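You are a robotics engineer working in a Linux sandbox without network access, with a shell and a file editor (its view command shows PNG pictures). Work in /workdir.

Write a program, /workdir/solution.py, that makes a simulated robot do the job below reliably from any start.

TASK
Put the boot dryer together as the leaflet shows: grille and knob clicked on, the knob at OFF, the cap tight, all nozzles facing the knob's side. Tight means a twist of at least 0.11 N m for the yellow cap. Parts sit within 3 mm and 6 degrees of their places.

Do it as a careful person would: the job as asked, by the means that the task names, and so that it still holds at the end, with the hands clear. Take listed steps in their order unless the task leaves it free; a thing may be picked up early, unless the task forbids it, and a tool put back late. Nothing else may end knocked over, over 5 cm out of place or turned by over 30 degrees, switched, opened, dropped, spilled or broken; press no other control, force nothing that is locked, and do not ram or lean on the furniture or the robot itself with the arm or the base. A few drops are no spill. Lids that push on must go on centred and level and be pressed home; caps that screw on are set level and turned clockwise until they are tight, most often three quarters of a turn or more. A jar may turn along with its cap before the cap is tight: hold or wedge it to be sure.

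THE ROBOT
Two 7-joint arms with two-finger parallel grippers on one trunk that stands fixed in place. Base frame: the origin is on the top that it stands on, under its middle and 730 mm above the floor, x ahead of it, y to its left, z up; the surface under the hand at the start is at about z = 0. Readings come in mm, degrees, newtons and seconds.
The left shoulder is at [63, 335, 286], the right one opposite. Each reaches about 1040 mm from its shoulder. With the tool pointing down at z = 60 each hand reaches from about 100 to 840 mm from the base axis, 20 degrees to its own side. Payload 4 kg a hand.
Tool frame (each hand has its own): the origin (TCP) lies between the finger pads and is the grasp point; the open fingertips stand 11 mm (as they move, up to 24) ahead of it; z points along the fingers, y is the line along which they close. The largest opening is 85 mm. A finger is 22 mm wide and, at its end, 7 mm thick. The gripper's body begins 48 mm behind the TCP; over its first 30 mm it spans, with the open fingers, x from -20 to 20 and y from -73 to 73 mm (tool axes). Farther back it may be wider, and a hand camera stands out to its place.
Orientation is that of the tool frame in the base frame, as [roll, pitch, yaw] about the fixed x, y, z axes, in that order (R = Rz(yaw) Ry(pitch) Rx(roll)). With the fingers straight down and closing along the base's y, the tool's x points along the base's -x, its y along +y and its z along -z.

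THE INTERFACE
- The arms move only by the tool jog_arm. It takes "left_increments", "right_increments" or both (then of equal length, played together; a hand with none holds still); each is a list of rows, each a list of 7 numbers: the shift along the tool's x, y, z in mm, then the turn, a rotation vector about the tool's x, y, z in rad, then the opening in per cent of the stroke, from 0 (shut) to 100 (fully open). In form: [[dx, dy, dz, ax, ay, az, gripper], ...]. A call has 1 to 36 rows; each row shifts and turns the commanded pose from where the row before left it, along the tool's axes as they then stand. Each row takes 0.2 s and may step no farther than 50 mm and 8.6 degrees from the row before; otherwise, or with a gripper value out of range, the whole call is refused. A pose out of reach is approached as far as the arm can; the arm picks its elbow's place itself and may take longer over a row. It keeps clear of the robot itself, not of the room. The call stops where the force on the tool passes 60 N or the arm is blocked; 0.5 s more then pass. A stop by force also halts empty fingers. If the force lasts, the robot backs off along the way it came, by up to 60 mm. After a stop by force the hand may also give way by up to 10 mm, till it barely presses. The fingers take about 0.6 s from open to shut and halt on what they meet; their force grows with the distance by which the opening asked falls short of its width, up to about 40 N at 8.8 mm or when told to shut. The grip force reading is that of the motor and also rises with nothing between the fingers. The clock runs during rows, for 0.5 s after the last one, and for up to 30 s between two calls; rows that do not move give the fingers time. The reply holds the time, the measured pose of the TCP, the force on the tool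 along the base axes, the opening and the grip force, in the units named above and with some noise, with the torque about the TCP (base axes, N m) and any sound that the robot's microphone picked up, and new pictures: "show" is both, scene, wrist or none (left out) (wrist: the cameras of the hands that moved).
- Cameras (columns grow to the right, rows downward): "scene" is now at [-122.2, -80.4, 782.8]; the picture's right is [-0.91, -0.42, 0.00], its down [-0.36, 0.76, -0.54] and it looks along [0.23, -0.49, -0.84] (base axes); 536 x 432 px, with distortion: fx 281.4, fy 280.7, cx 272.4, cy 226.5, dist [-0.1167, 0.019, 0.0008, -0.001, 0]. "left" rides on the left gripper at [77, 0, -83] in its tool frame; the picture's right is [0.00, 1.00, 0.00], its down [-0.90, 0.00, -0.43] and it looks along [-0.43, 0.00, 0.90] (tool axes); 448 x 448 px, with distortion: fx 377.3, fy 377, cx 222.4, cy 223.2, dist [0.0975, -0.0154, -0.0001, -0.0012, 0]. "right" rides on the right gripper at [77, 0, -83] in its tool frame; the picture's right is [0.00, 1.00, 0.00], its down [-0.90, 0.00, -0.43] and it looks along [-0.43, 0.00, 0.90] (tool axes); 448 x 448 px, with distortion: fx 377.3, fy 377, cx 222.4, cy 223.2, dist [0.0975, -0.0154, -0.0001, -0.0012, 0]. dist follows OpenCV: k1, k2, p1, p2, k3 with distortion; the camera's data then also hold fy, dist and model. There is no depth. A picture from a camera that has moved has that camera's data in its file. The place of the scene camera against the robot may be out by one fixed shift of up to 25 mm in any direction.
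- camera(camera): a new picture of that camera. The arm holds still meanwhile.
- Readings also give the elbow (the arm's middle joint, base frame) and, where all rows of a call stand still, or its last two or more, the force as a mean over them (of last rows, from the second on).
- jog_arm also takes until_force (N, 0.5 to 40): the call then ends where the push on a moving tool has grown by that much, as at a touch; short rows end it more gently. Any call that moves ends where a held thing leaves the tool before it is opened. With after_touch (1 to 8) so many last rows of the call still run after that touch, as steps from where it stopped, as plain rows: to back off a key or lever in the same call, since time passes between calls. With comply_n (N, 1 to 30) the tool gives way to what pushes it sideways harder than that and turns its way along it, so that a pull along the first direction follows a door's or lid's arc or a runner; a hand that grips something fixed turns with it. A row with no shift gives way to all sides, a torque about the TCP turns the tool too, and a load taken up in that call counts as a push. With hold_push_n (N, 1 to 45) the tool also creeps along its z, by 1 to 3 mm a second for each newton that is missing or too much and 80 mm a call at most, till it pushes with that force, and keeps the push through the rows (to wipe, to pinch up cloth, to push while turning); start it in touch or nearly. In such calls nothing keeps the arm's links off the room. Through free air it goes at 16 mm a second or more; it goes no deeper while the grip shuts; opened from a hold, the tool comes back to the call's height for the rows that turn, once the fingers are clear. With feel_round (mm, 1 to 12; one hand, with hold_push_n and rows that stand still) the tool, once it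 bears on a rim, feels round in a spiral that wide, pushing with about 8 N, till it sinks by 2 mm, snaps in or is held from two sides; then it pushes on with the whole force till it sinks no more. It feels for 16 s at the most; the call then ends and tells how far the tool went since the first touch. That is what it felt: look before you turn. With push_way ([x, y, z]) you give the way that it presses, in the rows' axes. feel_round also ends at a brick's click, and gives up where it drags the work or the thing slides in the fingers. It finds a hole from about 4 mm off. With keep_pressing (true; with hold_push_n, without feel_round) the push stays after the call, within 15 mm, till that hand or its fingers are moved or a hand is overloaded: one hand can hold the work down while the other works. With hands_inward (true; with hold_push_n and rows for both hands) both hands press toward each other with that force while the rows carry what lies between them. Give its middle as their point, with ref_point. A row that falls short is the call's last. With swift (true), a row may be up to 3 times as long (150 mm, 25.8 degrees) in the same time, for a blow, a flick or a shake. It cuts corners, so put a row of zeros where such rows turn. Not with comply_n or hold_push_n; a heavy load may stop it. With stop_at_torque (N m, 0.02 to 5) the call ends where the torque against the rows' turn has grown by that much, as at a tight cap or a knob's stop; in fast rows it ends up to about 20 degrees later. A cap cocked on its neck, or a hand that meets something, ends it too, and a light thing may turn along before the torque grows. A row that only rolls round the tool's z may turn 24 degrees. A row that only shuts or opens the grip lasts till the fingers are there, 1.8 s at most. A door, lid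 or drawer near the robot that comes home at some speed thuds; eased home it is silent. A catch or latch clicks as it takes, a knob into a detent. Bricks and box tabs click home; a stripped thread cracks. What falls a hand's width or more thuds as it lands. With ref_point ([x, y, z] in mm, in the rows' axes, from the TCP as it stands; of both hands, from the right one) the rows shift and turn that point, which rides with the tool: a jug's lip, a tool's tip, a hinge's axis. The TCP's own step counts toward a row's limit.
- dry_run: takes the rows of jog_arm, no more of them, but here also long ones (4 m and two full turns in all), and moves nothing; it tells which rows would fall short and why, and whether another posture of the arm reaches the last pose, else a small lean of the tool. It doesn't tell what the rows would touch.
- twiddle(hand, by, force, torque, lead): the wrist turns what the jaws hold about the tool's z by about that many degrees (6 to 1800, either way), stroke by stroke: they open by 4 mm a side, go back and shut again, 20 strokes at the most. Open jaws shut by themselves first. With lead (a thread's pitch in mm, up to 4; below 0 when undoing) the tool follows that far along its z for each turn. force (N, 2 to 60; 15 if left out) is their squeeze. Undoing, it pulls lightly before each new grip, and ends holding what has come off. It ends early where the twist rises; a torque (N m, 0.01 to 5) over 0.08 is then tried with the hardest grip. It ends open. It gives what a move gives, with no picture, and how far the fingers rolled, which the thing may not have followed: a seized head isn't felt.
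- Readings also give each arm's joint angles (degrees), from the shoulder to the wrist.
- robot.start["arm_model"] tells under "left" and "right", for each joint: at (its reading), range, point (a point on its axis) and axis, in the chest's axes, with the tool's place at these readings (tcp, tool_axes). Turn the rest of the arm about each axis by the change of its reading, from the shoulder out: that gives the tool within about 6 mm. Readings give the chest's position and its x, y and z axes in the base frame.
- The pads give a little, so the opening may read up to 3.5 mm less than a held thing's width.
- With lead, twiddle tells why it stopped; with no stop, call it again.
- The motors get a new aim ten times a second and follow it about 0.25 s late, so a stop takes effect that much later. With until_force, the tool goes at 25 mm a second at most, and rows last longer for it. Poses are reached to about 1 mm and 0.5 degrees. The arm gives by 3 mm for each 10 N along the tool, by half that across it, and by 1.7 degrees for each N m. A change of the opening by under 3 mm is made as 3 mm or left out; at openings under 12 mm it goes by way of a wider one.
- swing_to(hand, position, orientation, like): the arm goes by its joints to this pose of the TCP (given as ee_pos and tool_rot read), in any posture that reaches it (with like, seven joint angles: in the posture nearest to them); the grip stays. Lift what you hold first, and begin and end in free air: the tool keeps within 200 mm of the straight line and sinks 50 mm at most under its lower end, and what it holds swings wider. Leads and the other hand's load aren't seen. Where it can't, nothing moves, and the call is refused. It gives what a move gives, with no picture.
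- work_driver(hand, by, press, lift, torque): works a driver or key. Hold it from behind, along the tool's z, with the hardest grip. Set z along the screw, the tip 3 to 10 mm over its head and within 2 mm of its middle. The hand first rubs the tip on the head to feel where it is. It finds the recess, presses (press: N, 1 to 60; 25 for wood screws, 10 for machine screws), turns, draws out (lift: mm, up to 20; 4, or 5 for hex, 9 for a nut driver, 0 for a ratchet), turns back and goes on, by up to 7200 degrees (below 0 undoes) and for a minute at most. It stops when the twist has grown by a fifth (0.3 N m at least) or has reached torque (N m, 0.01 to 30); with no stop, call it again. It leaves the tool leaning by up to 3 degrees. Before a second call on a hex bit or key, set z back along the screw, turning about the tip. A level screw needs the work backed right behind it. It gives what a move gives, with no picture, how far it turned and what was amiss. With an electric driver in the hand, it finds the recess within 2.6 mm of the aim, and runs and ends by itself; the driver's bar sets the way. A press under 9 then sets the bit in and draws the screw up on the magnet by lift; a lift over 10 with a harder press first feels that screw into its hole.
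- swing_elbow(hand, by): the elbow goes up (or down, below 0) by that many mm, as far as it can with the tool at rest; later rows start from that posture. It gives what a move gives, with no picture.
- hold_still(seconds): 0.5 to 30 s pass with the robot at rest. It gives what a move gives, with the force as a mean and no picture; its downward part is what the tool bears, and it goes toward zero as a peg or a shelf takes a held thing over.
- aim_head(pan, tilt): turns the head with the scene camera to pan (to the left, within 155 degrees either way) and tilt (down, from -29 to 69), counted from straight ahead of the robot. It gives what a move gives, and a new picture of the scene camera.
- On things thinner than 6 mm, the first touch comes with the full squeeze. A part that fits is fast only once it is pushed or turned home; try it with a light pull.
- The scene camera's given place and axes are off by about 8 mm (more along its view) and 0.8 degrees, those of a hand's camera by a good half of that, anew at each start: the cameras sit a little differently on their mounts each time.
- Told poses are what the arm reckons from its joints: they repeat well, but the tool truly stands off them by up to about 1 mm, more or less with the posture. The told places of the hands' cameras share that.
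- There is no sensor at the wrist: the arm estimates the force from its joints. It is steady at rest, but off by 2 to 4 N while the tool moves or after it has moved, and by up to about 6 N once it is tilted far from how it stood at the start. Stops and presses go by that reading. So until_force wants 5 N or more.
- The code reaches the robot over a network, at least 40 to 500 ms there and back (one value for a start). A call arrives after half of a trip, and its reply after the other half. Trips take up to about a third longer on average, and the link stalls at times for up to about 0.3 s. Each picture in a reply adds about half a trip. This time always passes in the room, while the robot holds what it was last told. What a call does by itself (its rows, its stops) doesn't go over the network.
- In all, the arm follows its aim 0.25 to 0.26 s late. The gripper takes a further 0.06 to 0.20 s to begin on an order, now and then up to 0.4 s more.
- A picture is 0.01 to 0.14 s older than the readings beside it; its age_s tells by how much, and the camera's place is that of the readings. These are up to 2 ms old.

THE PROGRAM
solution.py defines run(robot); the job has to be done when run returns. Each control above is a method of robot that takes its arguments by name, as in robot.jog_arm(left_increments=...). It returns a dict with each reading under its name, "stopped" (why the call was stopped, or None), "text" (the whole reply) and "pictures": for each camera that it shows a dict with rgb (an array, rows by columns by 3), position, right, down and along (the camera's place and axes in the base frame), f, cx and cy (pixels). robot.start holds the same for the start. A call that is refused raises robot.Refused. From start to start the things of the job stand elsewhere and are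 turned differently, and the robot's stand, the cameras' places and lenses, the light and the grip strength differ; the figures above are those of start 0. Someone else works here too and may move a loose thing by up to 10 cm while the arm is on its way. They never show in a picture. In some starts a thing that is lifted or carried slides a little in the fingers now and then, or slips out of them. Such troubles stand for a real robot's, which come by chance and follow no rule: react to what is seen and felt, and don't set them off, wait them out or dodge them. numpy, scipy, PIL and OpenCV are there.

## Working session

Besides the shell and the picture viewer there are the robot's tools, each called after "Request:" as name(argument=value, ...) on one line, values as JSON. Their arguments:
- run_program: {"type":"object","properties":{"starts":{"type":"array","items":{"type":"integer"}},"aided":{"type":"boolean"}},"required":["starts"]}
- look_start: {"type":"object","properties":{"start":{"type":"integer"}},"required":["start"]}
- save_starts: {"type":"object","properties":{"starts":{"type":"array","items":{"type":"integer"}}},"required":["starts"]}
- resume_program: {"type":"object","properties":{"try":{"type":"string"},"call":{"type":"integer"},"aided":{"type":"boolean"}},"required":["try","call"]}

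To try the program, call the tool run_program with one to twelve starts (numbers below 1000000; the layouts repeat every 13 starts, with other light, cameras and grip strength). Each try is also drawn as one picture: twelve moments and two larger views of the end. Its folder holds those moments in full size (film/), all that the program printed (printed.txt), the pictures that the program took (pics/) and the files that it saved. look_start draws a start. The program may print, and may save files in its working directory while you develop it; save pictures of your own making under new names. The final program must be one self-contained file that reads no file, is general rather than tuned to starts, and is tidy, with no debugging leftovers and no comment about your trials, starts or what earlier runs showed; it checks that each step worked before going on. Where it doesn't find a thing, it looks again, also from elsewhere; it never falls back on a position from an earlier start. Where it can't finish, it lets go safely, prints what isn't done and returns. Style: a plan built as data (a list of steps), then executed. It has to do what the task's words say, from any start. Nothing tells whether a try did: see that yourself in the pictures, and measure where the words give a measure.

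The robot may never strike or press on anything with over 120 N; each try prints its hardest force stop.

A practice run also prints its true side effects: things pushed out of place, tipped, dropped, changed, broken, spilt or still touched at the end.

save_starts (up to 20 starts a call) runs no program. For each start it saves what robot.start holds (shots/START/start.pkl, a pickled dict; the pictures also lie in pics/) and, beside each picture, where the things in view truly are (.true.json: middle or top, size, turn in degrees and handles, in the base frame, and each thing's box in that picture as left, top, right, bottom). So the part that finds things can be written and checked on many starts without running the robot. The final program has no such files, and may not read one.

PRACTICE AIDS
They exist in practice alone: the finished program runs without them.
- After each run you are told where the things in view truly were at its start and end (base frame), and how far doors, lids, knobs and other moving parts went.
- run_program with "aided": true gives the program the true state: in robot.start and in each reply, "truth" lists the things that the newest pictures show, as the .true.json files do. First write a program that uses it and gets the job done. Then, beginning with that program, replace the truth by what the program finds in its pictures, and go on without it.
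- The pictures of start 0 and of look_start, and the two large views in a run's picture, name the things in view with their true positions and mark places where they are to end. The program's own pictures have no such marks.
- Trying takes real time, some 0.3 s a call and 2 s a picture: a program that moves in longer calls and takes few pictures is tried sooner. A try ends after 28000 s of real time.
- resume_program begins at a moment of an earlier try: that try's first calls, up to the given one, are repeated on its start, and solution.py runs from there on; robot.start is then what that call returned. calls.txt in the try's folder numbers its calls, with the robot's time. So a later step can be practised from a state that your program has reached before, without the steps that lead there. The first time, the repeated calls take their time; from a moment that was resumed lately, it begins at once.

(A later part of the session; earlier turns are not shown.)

```bash
cd /workdir && cat src/80_job*
```

```text
# ---------------------------------------------------------------- doing the job

ATTEMPTS = 10
TOUCH, GENTLE, FIRM = 6, 10, 30
CAP_TORQUE, CAP_PITCH, CAP_TURN = 0.24, 3, 660
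SURVEY_HEIGHT, LOAD_HANG = 345, 70
FIRST_SURVEY, SECOND_SURVEY = (280, -20, 0), (270, 0, 70)


class Setback(Exception):
    """A move went wrong in a way that another attempt can mend."""


class Astray(Setback):
    """A setback that may mean that the housing has been moved."""


class Stuck(Exception):
    """The job can't go on."""


class Job:
    """Carries out the steps of the plan. An action is repeated if it returns False or meets a setback."""

    def __init__(self, robot):
        self.robot = robot
        self.hand = Hand(robot, "right")
        self.arm = self.hand.arm
        self.scene = Scene(self.arm)
        self.planner = Planner(self.arm, self.scene)
        self.load = None
        self.last_seen = None
        self.overview = []
        self.undone = []

    # ---- moving

    def move(self, poses, **options):
        """Jogs through poses. With options a stop is expected and returned; otherwise it is a setback."""
        stopped = self.hand.jog(poses, **options)
        self.check_load(stopped)
        if stopped and not options:
            raise Astray(stopped)
        return stopped

    def check_load(self, stopped=None):
        """A setback if the held part is no longer between the fingers."""
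        if self.load and ("left the tool" in (stopped or "") or self.hand.width < self.load.width - 6):
            kind, self.last_seen = self.load.kind, (self.hand.pose @ inv(self.load.pose))[:3, 3]
            self.load = None
            raise Setback(f"the {kind.name} slipped out of the fingers")

    def go(self, pose, step=25, **options):
        return self.move(between(self.hand.pose, pose, step, 6), **options)

    def settle(self, pose):
        """Goes to a pose close by and trims off what the arm falls short."""
        for _ in range(3):
            if within(self.hand.pose, pose, 0.4, 0.3):
                return
            self.move(between(self.hand.pose, pose, 10, 4) + [pose])
        if gap(self.hand.pose, pose)[0] > 2:
            raise Astray("the arm fell short of a pose")

    def travel(self, goal, onward=()):
        """Goes to a pose on a clear path, in a posture from which the onward poses are in reach."""
        onward = respaced([goal, *onward], 20, 6) if len(onward) else []
        for unwound in (False, True):
            path, angles = self.planner.route(self.hand, goal, self.load)
            fine = path and self.arm.follow(angles, onward) is not None
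            if path and unwound or fine and abs(angles[2]) < (25 if onward and not self.load else 65):
                return self.move(path)
            if not unwound:
                self.unwind(goal)
        raise Astray("no clear path was found")

    def unwind(self, goal):
        """Rises high over everything and swings into a plain posture, turned toward the goal."""
        tops = [apply(pose, shape.corners)[:, 2].max() for shape, pose in self.scene.things()]
        height = max(tops + [260]) + 80 + (LOAD_HANG if self.load else 0)

        def overhead(tool):
            away = tool[:2, 3] - self.arm.shoulder[:2]
            bearing = np.clip(np.arctan2(away[1], away[0]), -1.1, 0.6)
            place = self.arm.shoulder[:2] + 340 * np.array([np.cos(bearing), np.sin(bearing)])
            return pointing_down((*place, height), np.clip(np.degrees(np.arctan2(tool[1, 0], tool[0, 0])), -130, 110))

        if self.hand.pose[2, 3] < height - 10:
            path, _ = self.planner.route(self.hand, overhead(self.hand.pose), self.load)
            self.move(path or between(self.hand.pose, lifted(self.hand.pose, height), 25, 6))
        self.swing(overhead(goal))

    def swing(self, pose):
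        """Goes to a pose in free air by the joints, which also sets the elbow upright."""
        angles = self.arm.posture(pose)
        if angles is None:
            raise Setback("the arm has no plain posture there")
        try:
            stopped = self.hand.swing(pose, angles)
        except self.robot.Refused as refusal:
            print("The arm would not swing:", refusal)
            return
        self.check_load(stopped)
        if stopped:
            raise Astray(stopped)

    def look(self):
        view = self.hand.look()
        self.check_load()
        return view

    # ---- looking

    def survey(self, x, tilt, offset):
        """Pictures of the whole work area from above."""
        views = []
        for y in np.linspace(WORK_AREA[1][0] + 120, WORK_AREA[1][1] - 100, 6) + offset:
            tool = pointing_down((x, y, SURVEY_HEIGHT + (LOAD_HANG if self.load else 0)), 0, tilt)
            if self.planner.strain(tool) < np.inf:
                self.travel(tool)
                views.append(self.look())
                if self.load:
                    views[-1].cover(self.load.kind.solids, self.hand.pose @ inv(self.load.pose))
        return views

    def look_around(self, point, count=3):
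        views = []
        for tool in self.planner.viewpoints(point, count):
            self.travel(tool)
            views.append(self.look())
        return views

    def make_room(self):
        """Parks the left hand and turns the right hand's camera outward."""
        left = Hand(self.robot, "left")
        left.go(lifted(left.pose, 380))
        left.go(frame(left.pose[:3, :3], (470, 300, 380)))
        self.go(lifted(self.hand.pose, SURVEY_HEIGHT))
        self.swing(pointing_down((280, WORK_AREA[1][0] + 120, SURVEY_HEIGHT), 0, -20))

    def spot_housing(self):
        """Rises and looks for the housing from above, a second time if need be; returns the pictures."""
        if self.hand.pose[2, 3] < SURVEY_HEIGHT - 20:
            self.go(lifted(self.hand.pose, min(SURVEY_HEIGHT, self.planner.ceiling(self.hand.pose))))
        views = []
        for stance, step in ((FIRST_SURVEY, 15), (SECOND_SURVEY, 10)):
            views += self.survey(*stance)
            if self.scene.find_housing(views, step):
                return views
        raise Stuck("the housing is not in sight")

    def find_housing(self):
        """Finds the housing, and measures against it how the camera truly sits on the hand."""
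        self.scene.housing, self.hand.mount = None, np.eye(4)
        self.overview = self.spot_housing()
        views = self.overview + self.look_around(apply(self.scene.housing, DECK * Z), 4)
        for _ in range(2):
            self.scene.housing, self.hand.mount = calibrate(views, self.scene.housing, self.hand.mount)
        return support(HOUSING.shape, self.scene.housing, views)[0] > 0.6

    def find_parts(self):
        """Lists the parts that stand on the table, looking a second time if any is missing."""
        for kind in STOCK:
            self.scene.find(kind, self.overview, grid(*WORK_AREA, 5))
        if any(map(self.scene.missing, STOCK)):
            self.overview += self.survey(*SECOND_SURVEY)
            self.take_stock(self.overview, grid(*WORK_AREA, 5))
        self.scene.note_surroundings(self.overview)
        self.overview = []

    def take_stock(self, views, spots):
        """Brings the list of loose parts up to date with new pictures."""
        self.scene.review(views)
        for lie, least in (("standing", GOOD), ("fallen", FOUND), ("standing", FOUND)):
            for kind in filter(self.scene.missing, STOCK):
                self.scene.find(kind, views, spots, lie, least)

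    def search(self, kind):
        """Looks for a part that has gone from its place: first close by, then everywhere."""
        def close_by(step, reach):
            spots = grid(*WORK_AREA, step)
            return spots[norm(spots[:, :2] - self.last_seen[:2], axis=1) < reach]

        if not self.load:
            self.hand.grip(85)
        views = []
        if self.last_seen is not None:
            views = self.look_around(np.r_[self.last_seen[:2], 30])
            self.take_stock(views, close_by(5, 190))
            if self.scene.missing(kind):
                self.scene.find(kind, views, close_by(10, 150), "leaning", 0.7)
        for stance in (FIRST_SURVEY, SECOND_SURVEY):
            if self.scene.missing(kind):
                views += self.survey(*stance)
                self.take_stock(views, grid(*WORK_AREA, 5))
        if not any(part.kind is kind for part in self.scene.loose):
            raise Stuck(f"no {kind.name} was found")

    def track_housing(self, view, seat):
        """Refines the housing's pose near a seat; returns how it has moved."""
        before = self.scene.housing
        held = [(self.load.kind.rough, view.tool @ inv(self.load.pose))] if self.load else []
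        if not self.scene.follow_housing([view], seat[:3, 3], held):
            raise Astray("the housing was not where it had been seen")
        return self.scene.housing @ inv(before)

    def track_load(self, view):
        """Measures how the part sits in the fingers."""
        self.load.pose = inv(held_pose(self.load.kind, view.tool @ inv(self.load.pose), view)) @ view.tool

    # ---- picking and placing

    def confirm(self, part, distance, degrees):
        """Looks at a loose part; a setback unless it is about where it was thought to be."""
        before, self.last_seen = part.pose, part.centre
        if not self.scene.locate(part, [self.look()]):
            self.scene.loose.remove(part)
            raise Setback(f"the {part.kind.name} was not where it had been seen")
        if not within(before, part.pose, distance, degrees):
            raise Setback(f"the {part.kind.name} had shifted")

    def pick(self, part, grasp):
        """Takes a loose part, after checking from close by where it is."""
        self.hand.opening = grasp.opening
        tool = part.pose @ grasp.pose
        self.travel(backed(tool, HOVER), [tool, raised(tool, HOVER)])
        self.confirm(part, 8, 12)
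        tool = part.pose @ grasp.pose
        try:
            self.go(backed(tool, 50))
            if not self.go(tool, 5, until_force=TOUCH + 2):
                self.settle(tool)
            self.confirm(part, 4, 8)
            self.scene.loose.remove(part)
            reached = gap(self.hand.pose, tool)[0] <= 4
            if reached:
                self.hand.grip(0)
            if not reached or abs(self.hand.width - grasp.width) > 5:
                self.planner.failed_grips.append(tool)
                raise Setback(f"the fingers did not get hold of the {part.kind.name}")
        except Setback:
            self.withdraw(grasp.opening)
            raise
        self.load = Grasp(part.kind, squared(inv(part.pose) @ self.hand.pose, grasp.pose), grasp.width)
        self.scene.note_taken(part)
        start = self.hand.pose
        self.move(between(start, raised(start, 24), 6, 6) + between(raised(start, 24), raised(start, NEAR), 12, 6))

    def withdraw(self, opening):
        """Opens the fingers and backs them off."""
        self.load = None
        self.hand.grip(opening)
        start = self.hand.pose
        self.move(between(start, backed(start, 30), 10, 6) + between(backed(start, 30), backed(start, HOVER), 25, 6))

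    def loosen(self):
        """Frees the fingers if they are still shut on a fitted part."""
        if not self.load and self.hand.opening < self.hand.width - 5:
            self.hand.grip(self.hand.width + 12)

    def line_up(self, seat):
        """Brings the held part just over a seat, steering by the pictures; returns the seat's pose."""
        place, height = seat.pose, NEAR
        for _ in range(8):
            obstacles = self.scene.things() + self.scene.fixtures
            here = Seat(place, seat.depth, seat.drop)
            if self.planner.effort(self.load, here, obstacles) == np.inf or height == NEAR:
                turned = self.planner.best_turning(self.load, here, obstacles)[1]
                if turned is None:
                    return None
                self.load, height = turned, NEAR
            tool = raised(place, seat.depth + height) @ self.load.pose
            if not within(self.hand.pose, tool, NEAR + 5, 10):
                self.travel(tool, [place @ self.load.pose])
            self.settle(tool)
            view = self.look()
            self.track_load(view)
            if seat.on_housing:
                place = self.track_support(view, self.track_housing(view, place) @ place)
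            distance, swing = gap(tool, raised(place, seat.depth + height) @ self.load.pose)
            if height < NEAR and distance < 2.5 and swing < 2.5:
                break
            height = 8 if distance < 8 and swing < 8 else NEAR - 1
        self.settle(raised(place, seat.depth + 6) @ self.load.pose)
        return place

    def track_support(self, view, place):
        """Corrects a seat for how the duct beneath it stands."""
        if place[2, 3] < DECK + SPIGOT:
            return place
        duct = raised(place, -DUCT_RISE)
        obstacles = [(self.load.kind.rough, view.tool @ inv(self.load.pose))] + [
            (shape, pose) for shape, pose in self.scene.things() if gap(pose, duct)[0] > 10]
        pose = fit(DUCT.shape, duct, [view], (1.5, 1.5, 0, 0, 0, 1), obstacles=obstacles)
        return raised(pose, DUCT_RISE) if belief(DUCT, pose, [view], obstacles) > SURE else place

    def press(self, force, feel=0, path=None):
        """Pushes straight down: on the spot, feeling round for the way in, or along a path."""
        options = {"feel_round": feel} if feel else {}
        down = -Z @ self.hand.pose[:3, :3]
        self.move(path or [self.hand.pose] * 6, hold_push_n=force, push_way=down.tolist(), **options)

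    def sink(self, seat, place):
        """Lowers the held part till it bears, feeling round if that is on a rim; tells whether it is in."""
        def down():
            return (self.hand.pose @ inv(self.load.pose))[2, 3] - place[2, 3] <= seat.drop + 1

        if not self.go(raised(place, -8) @ self.load.pose, 2, until_force=TOUCH):
            return False
        if not down():
            self.press(GENTLE, 3)
        if not down():
            self.track_load(self.look())
        return down()

    def put(self, seat, clips=False):
        """Sets the held part into a seat, clicks it on if it clips, and lets go; False if it is still held."""
        for _ in range(3):
            place = self.line_up(seat)
            if place is None:
                return False
            if self.sink(seat, place):
                break
            self.go(raised(self.hand.pose, seat.depth + 10), 8)
        else:
            print(f"The {self.load.kind.name} would not go in.")
            return False
        for feel in (0, 3, 0):
            if clips and not self.hand.clicked:
                self.press(FIRM, feel)
        self.last_seen = place[:3, 3]
        self.withdraw(self.load.opening)
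        return True

    def set_aside(self, seat=None):
        """Sets the held part down, to be gripped anew."""
        kind = self.load.kind
        obstacles = self.scene.things() + self.scene.fixtures
        for seats in ([seat] if seat else [], self.planner.stands(kind), *self.planner.beds(kind)):
            costs = [self.planner.best_turning(self.load, option, obstacles)[0] for option in seats]
            if min(costs, default=np.inf) < np.inf and self.put(seats[np.argmin(costs)]):
                return
        self.lay_down()

    def lay_down(self):
        """Sets the held part on a free spot, however it hangs in the fingers."""
        spots = self.planner.free_spots(self.load.kind)
        if not spots:
            raise Stuck(f"there is no place to set the {self.load.kind.name} down")
        self.travel(pointing_down((*spots[0][:2], 130)))
        self.let_go()

    def let_go(self):
        """Lowers the held part straight down till it bears, and opens the fingers."""
        self.go(raised(self.hand.pose, 5 - self.hand.pose[2, 3]), 3, until_force=TOUCH)
        self.last_seen = self.hand.pose[:3, 3]
        self.withdraw(self.load.opening + 10)

    def drag(self, part, tool, way):
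        """Slides a part along the table, with the shut fingers pressing on its top."""
        self.hand.grip(0)
        self.travel(raised(tool, 40), [tool, shift(*way) @ tool])
        self.scene.loose.remove(part)
        self.last_seen = part.centre + way
        if self.go(raised(tool, -10), 2, until_force=TOUCH):
            self.press(TOUCH, path=between(self.hand.pose, shift(*way) @ self.hand.pose, 5, 6))
        self.go(raised(self.hand.pose, 80))

    def fetch(self, kind, goal):
        """Takes a part of the kind, with a grip that suits the goal or else a place on the way."""
        if self.scene.missing(kind):
            self.search(kind)
        parts = sorted((part for part in self.scene.loose if part.kind is kind),
                       key=lambda part: (part.standing, gap(part.pose, goal.pose)[0]))
        for part in parts:
            choice = None if kind.pointer and not part.standing else self.planner.transfer(part, [goal])
            choice = choice or self.planner.detour(part, goal)
            if choice:
                self.pick(part, choice[0])
                return choice[1]
        for part in parts:
            choice = self.planner.drag(part)
            if choice:
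                self.drag(part, *choice)
                raise Setback(f"the {kind.name} had to be slid to where it can be gripped")
        raise Stuck(f"the {kind.name} lies where it can't be gripped")

    def inspect(self, part):
        """The pose in which a fitted part shows, or None; if that isn't its place, it is looked at from all sides."""
        pose = self.scene.inspect(part, [self.look()])
        if not self.scene.in_place(part, pose):
            pose = self.scene.inspect(part, self.look_around(apply(self.scene.housing, part.centre)))
        return pose

    def seat_for(self, step):
        return Seat(self.scene.housing @ shift(*step.place), step.depth, step.drop, True)

    # ---- the steps

    def insert(self, step):
        """Puts a part in its place and sees that it is there."""
        part = Part(step.kind, shift(*step.place))
        if not any(within(part.pose, other.pose, 1, 1) for other in self.scene.fitted):
            goal = self.seat_for(step)
            seat = goal if self.load else self.fetch(step.kind, goal)
            self.hand.clicked = False
            if seat is not goal or not self.put(goal, step.clips):
                self.set_aside(None if seat is goal else seat)
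                return False
            self.scene.fitted.append(part)
        if step.clips and self.hand.clicked:
            return True
        pose = self.inspect(self.scene.fitted[-1])
        if self.scene.in_place(part, pose):
            return True
        self.scene.fitted.pop()
        if pose is not None:
            self.scene.loose.append(Part(step.kind, pose))
        raise Astray(f"the {step.kind.name} is not in its place")

    def grip_in_place(self, part, grasps, goal):
        """Shuts the fingers on a fitted part, with a grasp that can take it to the goal; returns the grasp."""
        obstacles = self.scene.things(part) + self.scene.fixtures
        place = self.scene.housing @ part.pose
        costs = [grasp.cost + (angle(grasp.pose[:3, 2], -Z) / 20) ** 2 + sum(
            self.planner.effort(grasp, Seat(pose, drop=0), obstacles) for pose in (place, goal)) for grasp in grasps]
        if min(costs) == np.inf:
            raise Stuck(f"the {part.kind.name} is out of reach")
        grasp = grasps[np.argmin(costs)]
        self.hand.opening = grasp.opening
        self.travel(backed(place @ grasp.pose, HOVER), [place @ grasp.pose])
        self.track_housing(self.look(), place)
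        tool = self.scene.housing @ part.pose @ grasp.pose
        self.go(backed(tool, 30))
        if self.go(tool, 4, until_force=TOUCH + 2) and gap(self.hand.pose, tool)[0] > 3:
            self.withdraw(grasp.opening)
            raise Astray(f"the fingers did not get round the {part.kind.name}")
        self.settle(tool)
        self.hand.grip(0)
        return grasp

    def tighten(self, step):
        """Screws the cap down till the twist reaches the torque, and sees that it went down."""
        cap = self.scene.fitted[-1]
        grasps = [Grasp(CAP, pointing_down((0, 0, 18), yaw) @ shift(0, 0, 10 - fingertip(38.5)), 38.5)
                  for yaw in range(-120, 121, 20)]
        grasp = self.grip_in_place(cap, grasps, self.scene.housing @ cap.pose)
        wound, tight = 0, False
        while not tight and wound < 3 * CAP_TURN:
            stopped = self.hand.call("twiddle", hand="right", by=1.5 * CAP_TURN, torque=CAP_TORQUE, lead=CAP_PITCH)
            wound += max(self.hand.reply.get("fingers rolled", 0), 60)
            tight = "torque" in (stopped or "")
        askew = wound < 0.75 * CAP_TURN
        if askew:
            self.hand.call("twiddle", hand="right", by=-wound - 180, lead=-CAP_PITCH)
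        self.withdraw(grasp.opening + 6)
        if askew:
            raise Setback("the cap jammed before it was down")
        if not tight:
            raise Stuck("the cap turns without getting tight")
        cap.pose = shift(*step.place)
        return self.scene.in_place(cap, self.inspect(cap))

    def click(self, step):
        """Till the part is heard to click, presses on its middle with the lowest edge of the fingertips."""
        for force in (FIRM + 5, FIRM + 10, FIRM + 15):
            if self.hand.clicked:
                return
            self.hand.opening = 0
            self.travel(raised(self.poke(step), 40), [self.poke(step)])
            self.track_housing(self.look(), self.seat_for(step).pose)
            self.settle(raised(self.poke(step), 10))
            self.go(raised(self.poke(step), -5), 2, until_force=TOUCH)
            self.press(force)
            self.go(raised(self.hand.pose, 60))
        if not self.hand.clicked:
            self.undone.append(f"{step.title} (it was pressed, but no click was heard)")

    def poke(self, step):
        """The tool pose in which the shut fingers touch the middle of a fitted part's top."""
        return self.planner.pokes(apply(self.seat_for(step).pose, step.kind.height * Z))[0]

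    def switch_off(self, step):
        """Reads the knob's mark and turns the knob till the mark is at OFF."""
        knob, goal = self.scene.fitted[-1], self.seat_for(step).pose
        views = [self.look()]
        self.track_housing(views[0], goal)
        goal = self.seat_for(step).pose
        pose = aim_pointer(fit(KNOB.shape, goal, views, SEATED), views)
        if pose is None:
            views = self.look_around(goal[:3, 3], 2)
            pose = aim_pointer(fit(KNOB.shape, goal, views, SEATED), views)
        if pose is None:
            raise Stuck("the knob's mark does not show")
        error = np.degrees(np.arctan2(pose[:3, 0] @ goal[:3, 1], pose[:3, 0] @ goal[:3, 0]))
        if abs(error) < 2:
            return True
        change = -np.clip(error, -40, 40)
        grasps = [grasp for grasp in KNOB.grasps if angle(grasp.pose[:3, 2], -Z) < 25 and grasp.cost == 0]
        grasp = self.grip_in_place(knob, grasps, goal @ turn(Z, change))
        axis, start = self.seat_for(step).pose, self.hand.pose
        self.move([axis @ turn(Z, change * min(1, share)) @ inv(axis) @ start for share in np.arange(1, 11) / 8])
        self.withdraw(grasp.opening)
        return False

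    def carry_out(self, step):
        """Repeats a step's action till its own check passes."""
        astray = False
        for _ in range(ATTEMPTS):
            try:
                self.loosen()
                if astray and step.kind:
                    self.spot_housing()
                    astray = False
                if step.action(self, *([step] if step.kind else [])) is not False:
                    return
            except Setback as setback:
                print(f"Trying again to {step.title}: {setback}.")
                astray = astray or isinstance(setback, Astray)
        raise Stuck("it did not work after several attempts")

    def finish(self):
        """Sets down what the hand still holds and lifts the hand clear."""
        for release in (self.set_aside, self.lay_down, self.let_go):
            try:
                if self.load:
                    release()
                self.loosen()
                self.unwind(self.hand.pose)
                return
            except (Setback, Stuck, self.robot.Refused) as trouble:
                print(f"While clearing the hand: {trouble}.")


@dataclass(frozen=True)
class Step:
    """place: where the part's foot ends on the housing. depth: how far it goes in from the first touch.
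    drop: how far above its place it may be let go. clips: it has to be pushed till it clicks."""
    title: str
    action: object
    kind: Kind = None
    place: tuple = ()
    depth: float = 0
    drop: float = 2
    clips: bool = False


def plugged(kind, socket, level):
    """The step that plugs a part onto one of the four columns, over `level` ducts."""
    place = (*SOCKETS[socket], DECK - SPIGOT + 1 + level * DUCT_RISE)
    return Step(f"plug a {kind.name} onto column {socket + 1}", Job.insert, kind, place, SPIGOT, 5)


PLAN = [
    Step("move the hands out of the way", Job.make_room),
    Step("find the housing", Job.find_housing),
    Step("find the parts", Job.find_parts),
    Step("lay the filter in the recess", Job.insert, FILTER, (*RECESS, 43), depth=22, drop=17.5),
    Step("set the grille over the filter", Job.insert, GRILLE, (*RECESS, 59), depth=6, drop=3, clips=True),
    Step("click the grille on", Job.click, GRILLE, (*RECESS, 59)),
    Step("put the capsule in the neck", Job.insert, CAPSULE, (*NECK, 43), depth=33, drop=15),
    Step("set the cap on the neck", Job.insert, CAP, (*NECK, 71.5), depth=5, drop=1.5),
    Step("screw the cap tight", Job.tighten, CAP, (*NECK, 66)),
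    Step("set the knob on the shaft", Job.insert, KNOB, (*SHAFT, 66), depth=10, drop=3, clips=True),
    Step("click the knob on", Job.click, KNOB, (*SHAFT, 66)),
    Step("turn the knob to OFF", Job.switch_off, KNOB, (*SHAFT, 66)),
    *(plugged(DUCT, socket, 0) for socket in (3, 2, 1, 0)),
    *(plugged(SHOE, socket, 1) for socket in (1, 2)),
    *(plugged(DUCT, socket, 1) for socket in (3, 0)),
    *(plugged(BOOT, socket, 2) for socket in (0, 3)),
]


def run(robot):
    """Works through the plan, and tells what is left undone."""
    job = Job(robot)
    for index, step in enumerate(PLAN):
        try:
            job.carry_out(step)
        except (Stuck, robot.Refused) as trouble:
            print(f"Could not {step.title}: {trouble}.")
            job.undone += [left.title for left in PLAN[index:]]
            break
    job.finish()
    print("Not done: " + "; ".join(job.undone) + "." if job.undone else "The boot dryer is put together.")
```

```bash
cd /workdir && cat src/60_scene.py && cat dev/resume.py dev/build.sh dev/ed.py
```

```text
# ---------------------------------------------------------------- what is known of the table

WORK_AREA = (60, 460), (-1060, 60)
BEHIND = Shape([np.array([(x, y, z) for y in (-1300, 400) for x, z in ((70, 0), (-70, 280), (-600, 280), (-600, 0))])],
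               spacing=400)
COLUMN = Shape([round_post((0, 60), (330, 60))], spacing=100)


@dataclass(eq=False)
class Part:
    """One piece of the kit, and its pose."""
    kind: Kind
    pose: np.ndarray

    @property
    def centre(self):
        return apply(self.pose, self.kind.shape.centre)

    @property
    def standing(self):
        """Upright on the table or in a holder."""
        return angle(self.pose[:3, 2], Z) < 4 and abs(self.pose[2, 3] - self.kind.upright[2, 3]) < 3


class Scene:
    """The housing, the parts fitted to it (in its frame), the loose parts and what stands around."""

    def __init__(self, arm):
        self.housing = None
        self.fitted, self.loose = [], []
        self.holders, self.emptied = [], []
        self.fixtures = [(BEHIND, np.eye(4)), (COLUMN, shift(*arm.shoulder[:2], 0))]
        self.clutter = cKDTree(np.empty((0, 2)))
        self.extent = WORK_AREA

    def things(self, without=None):
        """Shapes and poses of everything known on the table."""
        if self.housing is None:
            return []
        return ([(HOUSING.rough, self.housing)] + [(HOLDER, pose) for pose in self.holders]
                + [(part.kind.rough, self.housing @ part.pose) for part in self.fitted if part is not without]
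                + [(part.kind.rough, part.pose) for part in self.loose if part is not without])

    def missing(self, kind):
        return STOCK[kind] - sum(part.kind is kind for part in self.fitted + self.loose)

    def note_taken(self, part):
        """Remembers the holder, if any, that a part has just been taken from."""
        if part.kind.spigot and part.standing:
            self.emptied = [pose for pose in self.emptied if gap(pose, part.pose)[0] > 30] + [part.pose]

    def vacant_holders(self):
        return [pose for pose in self.emptied if all(norm(part.centre[:2] - pose[:2, 3]) > 45 for part in self.loose)]

    def surfaces(self, spots):
        """The spots, lifted onto the housing or a holder where they lie over one."""
        spots = spots.copy()
        for shape, pose in [(HOLDER, pose) for pose in self.holders] + [(HOUSING.rough, self.housing)]:
            over = shape.distance(apply(inv(pose), spots * (1, 1, 0) + 10 * Z)) < 0
            spots[over, 2] = IN_HOLDER + SPIGOT if shape is HOLDER else DECK
        return spots

    def find_housing(self, views, step):
        """Searches the pictures for the housing, on a grid of this step; tells whether it was found.

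        Fitted parts hide what tells its ends apart, so a housing seen before is taken not to be turned round.
        """
        guesses = likely_poses(HOUSING, placements(HOUSING, [np.eye(4)], grid(*WORK_AREA, step)), views, 10, 8)
        guesses = [guess @ spin for guess in guesses for spin in spins(2)]
        best, found = 0.36, None
        if self.housing is not None:
            best, guesses = SURE, [guess for guess in guesses + [self.housing] if gap(guess, self.housing)[1] < 90]
        for guess in guesses:
            pose = fit(HOUSING.shape, guess, views, (15, 15, 10, 0, 0, 6), reaches=(10, 8, 6, 4, 3))
            fitted = [(part.kind.rough, pose @ part.pose) for part in self.fitted]
            share, count = support(HOUSING.shape, pose, views, fitted)
            if share > best and count > 100:
                best, found = share, raised(pose, -pose[2, 3])
        if found is not None:
            self.housing = found
        return found is not None

    def follow_housing(self, views, point, held=()):
        """Refines the housing's pose near a point; tells whether the pictures bear it out."""
        obstacles = self.things()[1:] + list(held)
        pose = fit(HOUSING.shape, self.housing, views, (2, 2, 0.2, 0, 0, 0.7), shift(*point), WIDE, obstacles)
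        share, count = support(HOUSING.shape, pose, views, obstacles)
        if count > 30 and share < SURE:
            return False
        self.housing = pose
        return True

    def inspect(self, part, views):
        """The pose in which the pictures show a fitted part, or None."""
        self.follow_housing(views, apply(self.housing, part.pose[:3, 3]))
        sunk = max(0, DECK + 4 - part.pose[2, 3] - part.kind.height)
        obstacles = [(HOUSING.rough, raised(self.housing, -sunk))] + self.things(part)[1:]
        pose = fit(part.kind.shape, self.housing @ part.pose, views, SEATED, obstacles=obstacles)
        return pose if belief(part.kind, pose, views, obstacles) > SURE else None

    def in_place(self, part, pose):
        return pose is not None and within(pose, self.housing @ part.pose, 3.5, 6)

    def judge(self, kind, guess, views, slack, without=None, reaches=CLOSE):
        """Fits a part from a first guess; returns the belief in it and its pose."""
        obstacles = self.things(without)
        if kind.spigot and Part(kind, guess).standing:
            obstacles.append((HOLDER, guess))
        pose = fit(kind.shape, guess, views, slack, None, reaches, obstacles)
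        if kind.symmetry == ROUND:
            pose = pose @ turn(Z, -np.degrees(rotation_vector(inv(guess) @ pose)[2]))
        return belief(kind, pose, views, obstacles), pose

    def refine(self, kind, guess, views, slack, without=None):
        """Like judge, but where the fit is poor, places close by are tried as well."""
        score, pose = self.judge(kind, guess, views, slack, without, WIDE)
        if score < GOOD:
            spot = apply(guess, kind.shape.centre) * (1, 1, 0)
            nearby = placements(kind, [shift(*-spot) @ guess], spot + grid((-24, 24), (-24, 24), 3))
            others = [self.judge(kind, other, views, slack, without)
                      for other in likely_poses(kind, nearby, views, 2.5, 16)]
            return max(others + [(score, pose)], key=lambda entry: entry[0] + 0.08 * (entry[1] is pose))
        return score, pose

    def locate(self, part, views):
        """Refines a loose part's pose from close by; tells whether it is still there."""
        kind = part.kind
        score, pose = self.refine(kind, part.pose, views, ON_SURFACE if part.standing else SETTLED, part)
        if score < SURE:
            return False
        pose = min((pose @ spin for spin in kind.alike), key=lambda pose: gap(pose, part.pose)[1])
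        part.pose = oriented(kind, pose, views)
        return True

    def guesses(self, kind, views, spots, lie):
        """First guesses at a part that is "standing", has "fallen" on a face or is "leaning" on something."""
        if lie == "leaning":
            spots = np.unique(np.vstack([spots, self.surfaces(spots)]), axis=0)
        elif lie == "fallen" or not kind.spigot:
            spots = self.surfaces(spots)
        for shape, pose in self.things():
            spots = spots[(shape.distance(apply(inv(pose), spots + 12 * Z)) > 6) | (shape is HOLDER)]
        spots = spots[near_colour(kind.colour, spots + 15 * Z * (lie == "leaning"), views)]
        tolerance, count = {"standing": (4, 6), "fallen": (4, 18), "leaning": (6, 34)}[lie]
        poses = placements(kind, kind.rests[lie], spots)
        return likely_poses(kind, poses, views, tolerance, count + 6 * self.missing(kind))

    def find(self, kind, views, spots, lie="standing", least=FOUND):
        """Adds the missing parts of a kind that the pictures show.

        Among foreign things, whose edges can look like a part, only a good match counts.
        """
        found = []
        for pose in self.guesses(kind, views, spots, lie):
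            if lie == "leaning":
                pose = self.judge(kind, pose, views, LOOSELY, reaches=WIDE)[1]
            score, pose = self.judge(kind, pose, views, ON_SURFACE)
            if lie != "standing":
                free_score, free_pose = self.judge(kind, pose, views, ANY_WAY)
                score, pose = (free_score, free_pose) if free_score > score + 0.06 else (score, pose)
            if support(kind.shape, pose, views, self.things())[1] > 0.7 * kind.shape.radius:
                found.append((score, pose))
        for score, pose in sorted(found, key=lambda entry: -entry[0]):
            core = apply(pose, kind.core)
            if score > SURE and self.missing(kind) > 0 and all(
                    other.kind.rough.distance(apply(inv(other.pose), core)).min() > 2 for other in self.loose):
                if score < GOOD:
                    score, pose = self.refine(kind, pose, views, ON_SURFACE)
                if score > (GOOD if self.clutter.query(core[:, :2])[0].min() < 25 else least):
                    self.add(Part(kind, pose), views)

    def add(self, part, views):
        part.pose = oriented(part.kind, part.pose, views)
        if part.kind.spigot and part.standing:
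            self.holders = [pose for pose in self.holders if gap(pose, part.pose)[0] > 30] + [part.pose]
        self.loose.append(part)

    def review(self, views):
        """Forgets the loose parts that the pictures show to be gone from their places."""
        for part in list(self.loose):
            obstacles = self.things(part)
            if support(part.kind.shape, part.pose, views, obstacles)[1] > 25:
                if self.judge(part.kind, part.pose, views, ON_SURFACE, part)[0] < SURE:
                    self.loose.remove(part)

    def note_surroundings(self, views):
        """Marks the coloured things that are not of the kit, and the stretch of table that the kit takes."""
        places = np.array([part.centre for part in self.loose] + [self.housing[:3, 3]])
        self.extent = tuple(zip(places.min(0), places.max(0)))[:2]
        spots = grid((WORK_AREA[0][0], self.extent[0][1]), (-1060, 200), 10) + 40 * Z
        seen, coloured = np.zeros((2, len(spots)))
        for view in views:
            beyond = spots + (spots - view.eye) * 40 / (view.eye[2] - 40)
            clear = view.clear(beyond, self.things()) & (np.abs(spots[:, 1] - view.eye[1]) < 200)
            seen += clear
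            coloured += clear & view.coloured(spots, "strong")[1]
        spots = spots[(seen > 0) & (coloured == seen)]
        for shape, pose in self.things():
            spots = spots[shape.distance(apply(inv(pose), spots - 30 * Z)) > 20]
        self.clutter = cKDTree(spots[:, :2])

    def crowding(self, points):
        """A cost for reaching low over foreign things, whose height isn't known."""
        low = points[points[:, 2] < 220]
        over = np.isfinite(self.clutter.query(low[:, :2], distance_upper_bound=15)[0])
        return np.sum(1 - low[over, 2] / 220) / 4

# python3 dev/resume.py RUN CALL STEP_TITLE_PART x y NSTEPS : builds a solution.py that goes on from that moment
exec(open('/workdir/dev/lib.py').read())
import base64,subprocess
nm,call,title,x,y,n=sys.argv[1:7]; R=Run(nm); call=int(call)
st=R.states[min(c for c in R.looks if c>call)]
data=pickle.dumps(dict(model={k:R.start[k] for k in('arm_model','chest axes','chest position')},st={k:(v.tolist() if isinstance(v,np.ndarray) else v) for k,v in st.items()}))
subprocess.run(['/workdir/dev/build.sh'])
open('/workdir/solution.py','a').write('''
import base64
_D=pickle.loads(base64.b64decode(%r))
_i=next(i for i,s in enumerate(PLAN) if %r in s.title and not any(within(shift(*s.place),p,1,1) for k,p in _D['st']['fitted'])); PLAN=PLAN[_i:_i+%s]
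_init=Job.__init__
def _ninit(self,robot):
    robot.start={**robot.start,**_D['model']}; _init(self,robot); x=_D['st']; sc=self.scene; KN={k.name:k for k in STOCK}
    self.hand.mount=np.array(x['mount']); sc.housing=np.array(x['housing']); sc.loose=[Part(KN[k],p) for k,p in x['loose']]; sc.fitted=[Part(KN[k],p) for k,p in x['fitted']]
    sc.holders=list(x['holders']); sc.emptied=[h for h in sc.holders if all(gap(h,p.pose)[0]>25 for p in sc.loose)]; sc.clutter=cKDTree(np.array(x['clutter']).reshape(-1,2)); sc.extent=x['extent']
    self.last_seen=np.array([%s,%s,0.]); self.hand.opening=0
Job.__init__=_ninit
'''%(base64.b64encode(data),title,n,x,y))
#!/bin/bash
# dev/build.sh [final | inj 'python settings']
cd /workdir
if [ "$1" = final ]; then cat src/*.py > solution.py
elif [ "$1" = inj ]; then (cat src/*.py dev/rec.py; echo 'DROP={}; MOVE=0; SEED=""; RARE={}'; echo "$2"; cat dev/inj.py) > solution.py
else cat src/*.py dev/rec.py > solution.py; fi
python3 -m py_compile solution.py && wc -l solution.py
def sub(p,*pairs):
    p='/workdir/src/'+p; s=open(p).read()
    for a,b in pairs:
        assert s.count(a)==1,(p,s.count(a),a)
        s=s.replace(a,b)
    open(p,'w').write(s)
def block(p,a,b,new):
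    p='/workdir/src/'+p; s=open(p).read(); i=s.index(a); j=s.index(b,i+1) if b else len(s)
    open(p,'w').write(s[:i]+new+s[j:])
```

```bash
cd /workdir && cat dev/lib.py && cat tmp/p.py && ls runs | tail -20 && cat runs/031_start4/printed.txt | head -40
```

```text
import glob,pickle,sys,os
_src=''.join(open(f).read() for f in sorted(glob.glob('/workdir/src/*.py')))
open('/workdir/tmp/_all.py','w').write(_src)
exec(compile(_src,'/workdir/tmp/_all.py','exec'))
np.set_printoptions(precision=2,suppress=True,linewidth=200)
def load(f): return pickle.load(open(f,'rb'))
def tool_of(r,h='right'): return frame(Rotation.from_euler('xyz',r[h+'_tool_rot'],degrees=True).as_matrix(),r[h+'_ee_pos'])
def view_of(r,mount=np.eye(4)): return View(r['pictures']['right'],tool_of(r),r['right_gripper_width'],mount)
def vec(T): return np.r_[T[:3,3],np.degrees(rotation_vector(T))]
def save(f,im): cv2.imwrite(f,np.ascontiguousarray(im[...,::-1]))
def draw(v,items,sc=1,obst=()):
    im=cv2.resize(v.rgb,None,fx=sc,fy=sc,interpolation=cv2.INTER_CUBIC)
    for shape,pose in items:
        pts,_,miss,st=v.match(shape,pose,2,obst)
        for p,m,s in zip(v.project(pts) if len(pts) else [],miss,st):
            q=(p+.5)*sc-.5; cv2.circle(im,(int(round(q[0])),int(round(q[1]))),1,(0,255,0) if abs(m)<1 and s>.5 else (255,0,0),-1)
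    return im
def sheet(ims,cols,f='/workdir/tmp/m.png'):
    ims=list(ims)+[np.zeros_like(ims[0])]*(-len(ims)%cols)
    save(f,np.vstack([np.hstack(ims[i:i+cols]) for i in range(0,len(ims),cols)]))
NAMES={'fan housing':HOUSING,'white filter':FILTER,'blue grille':GRILLE,'green scent capsule':CAPSULE,'yellow cap':CAP,'timer knob':KNOB,'air duct':DUCT,'blue shoe nozzle':SHOE,'orange boot nozzle':BOOT}
def tthings(r):
    t=r.get('truth') or []; return t['things'] if isinstance(t,dict) else t
def tpose(t):
    k=NAMES[t['name']]; c=t['centre']
    return shift(c[0],c[1],t['foot_top_z'][0])@turn(Z,t['yaw']-90)@shift(-22.3*(k is BOOT),0,0)
def surveys():
    for f in sorted(glob.glob('/workdir/runs/01[23]_start*/rec.pkl'),key=lambda f:int(f.split('start')[1].split('/')[0])):
        st,log=load(f); P=[r for n,k,r in log if isinstance(r,dict) and r.get('pictures')]
        seen={(t['name'],*t['centre']):(NAMES[t['name']],tpose(t)) for r in P for t in tthings(r) if t['name'] in NAMES}
        yield int(f.split('start')[1].split('/')[0]),st,[view_of(r) for r in P],list(seen.values())
KN={k.name:k for k in NAMES.values()}
def stream(f):
    out=[]; f=open(f,'rb')
    while f.peek(1): out.append(pickle.load(f))
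    return out
class Run:
    def __init__(s,d):
        d=glob.glob('/workdir/runs/'+d)[-1]; s.dir=d
        s.start,s.log=load(d+'/rec.pkl'); s.log=s.log or stream(d+'/log.pkl'); s.states={x['call']:x for x in load(d+'/states.pkl')}; s.arm=Arm(s.start,'right'); s.looks=sorted(s.states)
        s.mount=s.states[s.looks[-1]]['mount']
    def view(s,n): return view_of(s.log[n-1][2],s.mount)
    def scene(s,n):
        x=s.states[max(c for c in s.looks if c<=n)]; sc=Scene(s.arm); sc.housing=x['housing']; sc.loose=[Part(KN[k],p) for k,p in x['loose']]; sc.fitted=[Part(KN[k],p) for k,p in x['fitted']]
        sc.holders=x['holders']; sc.clutter=cKDTree(x['clutter']); sc.extent=x['extent']; return sc
    def load(s,n):
        x=s.states[n]['load']; return x and Grasp(KN[x[0]],x[1],x[2])
    def show(s,calls,cols=4,sc=1,over=True):
        ims=[]
        for n in calls:
            v=s.view(n); S=s.scene(n); L=s.load(n); items=[]
            if over and S.housing is not None:
                items=[(HOUSING.shape,S.housing)]+[(p.kind.shape,p.pose) for p in S.loose]+[(p.kind.shape,S.housing@p.pose) for p in S.fitted]
                if L: items.append((L.kind.shape,v.tool@inv(L.pose)))
            im=draw(v,items,sc).copy(); cv2.putText(im,'#%d'%n,(5,20),0,.7,(255,0,255),2); ims.append(im)
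        sheet(ims,min(cols,len(ims)))
    def hand(s,n):
        class H: pass
        r=s.log[n-1][2]; h=H(); h.pose=tool_of(r); h.angles=np.array(r['right_joint angles'],float); h.width=r['right_gripper_width']; return h
exec(open('/workdir/dev/lib.py').read())
import time
S={**load('tmp/scenes0.pkl'),**load('tmp/scenes1.pkl')}
KN={k.name:k for k in NAMES.values()}
def scene_of(s):
    st=load(glob.glob('runs/01[23]_start%d/rec.pkl'%s)[0])[0]; arm=Arm(st,'right'); sc=Scene(arm)
    H,M,L,hs,cl,ex=S[s]; sc.housing=H; sc.loose=[Part(KN[n],p) for n,p in L]; sc.holders=list(hs); sc.clutter=cKDTree(cl); sc.extent=ex
    return arm,sc,Planner(arm,sc)
class Hd: pass
if __name__=='__main__' and len(sys.argv)>1:
  for s in sorted(S):
    if s%2!=int(sys.argv[1]): continue
    arm,sc,pl=scene_of(s); h=Hd(); h.pose=pointing_down((300,-500,300),0,0); h.angles=arm.posture(h.pose); h.width=50
    line=''; t=time.process_time()
    for step in PLAN:
        if step.action is not Job.insert: continue
        k=step.kind; goal=Seat(sc.housing@shift(*step.place),step.depth,step.drop,True)
        parts=sorted((p for p in sc.loose if p.kind is k),key=lambda p:gap(p.pose,goal.pose)[0]); part=parts[0]
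        c=pl.transfer(part,[goal])
        if not c:
            line+=' | %s NONE'%k.name[:4]+(' detour' if pl.detour(part,goal) else ' STUCK'); sc.loose.remove(part); sc.fitted.append(Part(k,shift(*step.place))); continue
        g=c[0]; tool=part.pose@g.pose; h.width=g.opening
        path,q=pl.route(h,backed(tool,HOVER)); tag=''
        if not path: tag+='R'
        elif abs(q[2])>25: tag+='r'
        if tag: q=arm.posture(backed(tool,HOVER))
        tr=arm.follow(q,respaced([backed(tool,HOVER),tool,raised(tool,NEAR)],20,6))
        if not tr: tag+='F'; tr=[arm.posture(raised(tool,NEAR))]
        h.pose=raised(tool,NEAR); h.angles=tr[-1]; h.width=g.width; sc.loose.remove(part)
        cost,g2=pl.best_turning(g,goal,sc.things()+sc.fixtures); T=raised(goal.pose,goal.depth+NEAR)@g2.pose
        path,q=pl.route(h,T,g2)
        if not path: tag+='C'; q=arm.posture(T); path=[T]
        tr=arm.follow(q,respaced([T,goal.pose@g2.pose,backed(goal.pose@g2.pose,HOVER)],20,6))
        if not tr: tag+='G'; tr=[arm.posture(backed(goal.pose@g2.pose,HOVER))]
        h.pose=backed(goal.pose@g2.pose,HOVER); h.angles=tr[-1]
        sc.fitted.append(Part(k,shift(*step.place)))
        line+=' | %s t%.0f z%.0f c%.1f j%.0f h%.0f %s'%(k.name[:4],angle(g.pose[:3,2],-Z),g.pose[2,3],cost,q[2],max(p[2,3] for p in path),tag)
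    print(s,'%.0fs'%(time.process_time()-t),line,flush=True)
026_start33
026_start35
026_start37
026_start5
027_start39
027_start41
027_start43
027_start45
027_start47
027_start49
027_start51
028_start39
029_start1
029_start2
029_start39
029_start4
029_start7
029_start8
030_start4
031_start4
#12 Trying again to plug a duct onto column 1: the duct had to be slid to where it can be gripped.
#24 Trying again to plug a duct onto column 1: the duct had to be slid to where it can be gripped.
#38 Trying again to plug a duct onto column 1: the duct had to be slid to where it can be gripped.
#50 Trying again to plug a duct onto column 1: the duct had to be slid to where it can be gripped.
#62 Trying again to plug a duct onto column 1: the duct had to be slid to where it can be gripped.
#74 Trying again to plug a duct onto column 1: the duct had to be slid to where it can be gripped.
#88 Trying again to plug a duct onto column 1: the duct had to be slid to where it can be gripped.
#100 Trying again to plug a duct onto column 1: the duct had to be slid to where it can be gripped.
#112 Trying again to plug a duct onto column 1: the duct had to be slid to where it can be gripped.
#124 Trying again to plug a duct onto column 1: the duct had to be slid to where it can be gripped.
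#124 Could not plug a duct onto column 1: it did not work after several attempts.
#126 Not done: plug a duct onto column 1.
cpu 103 MB 157
```

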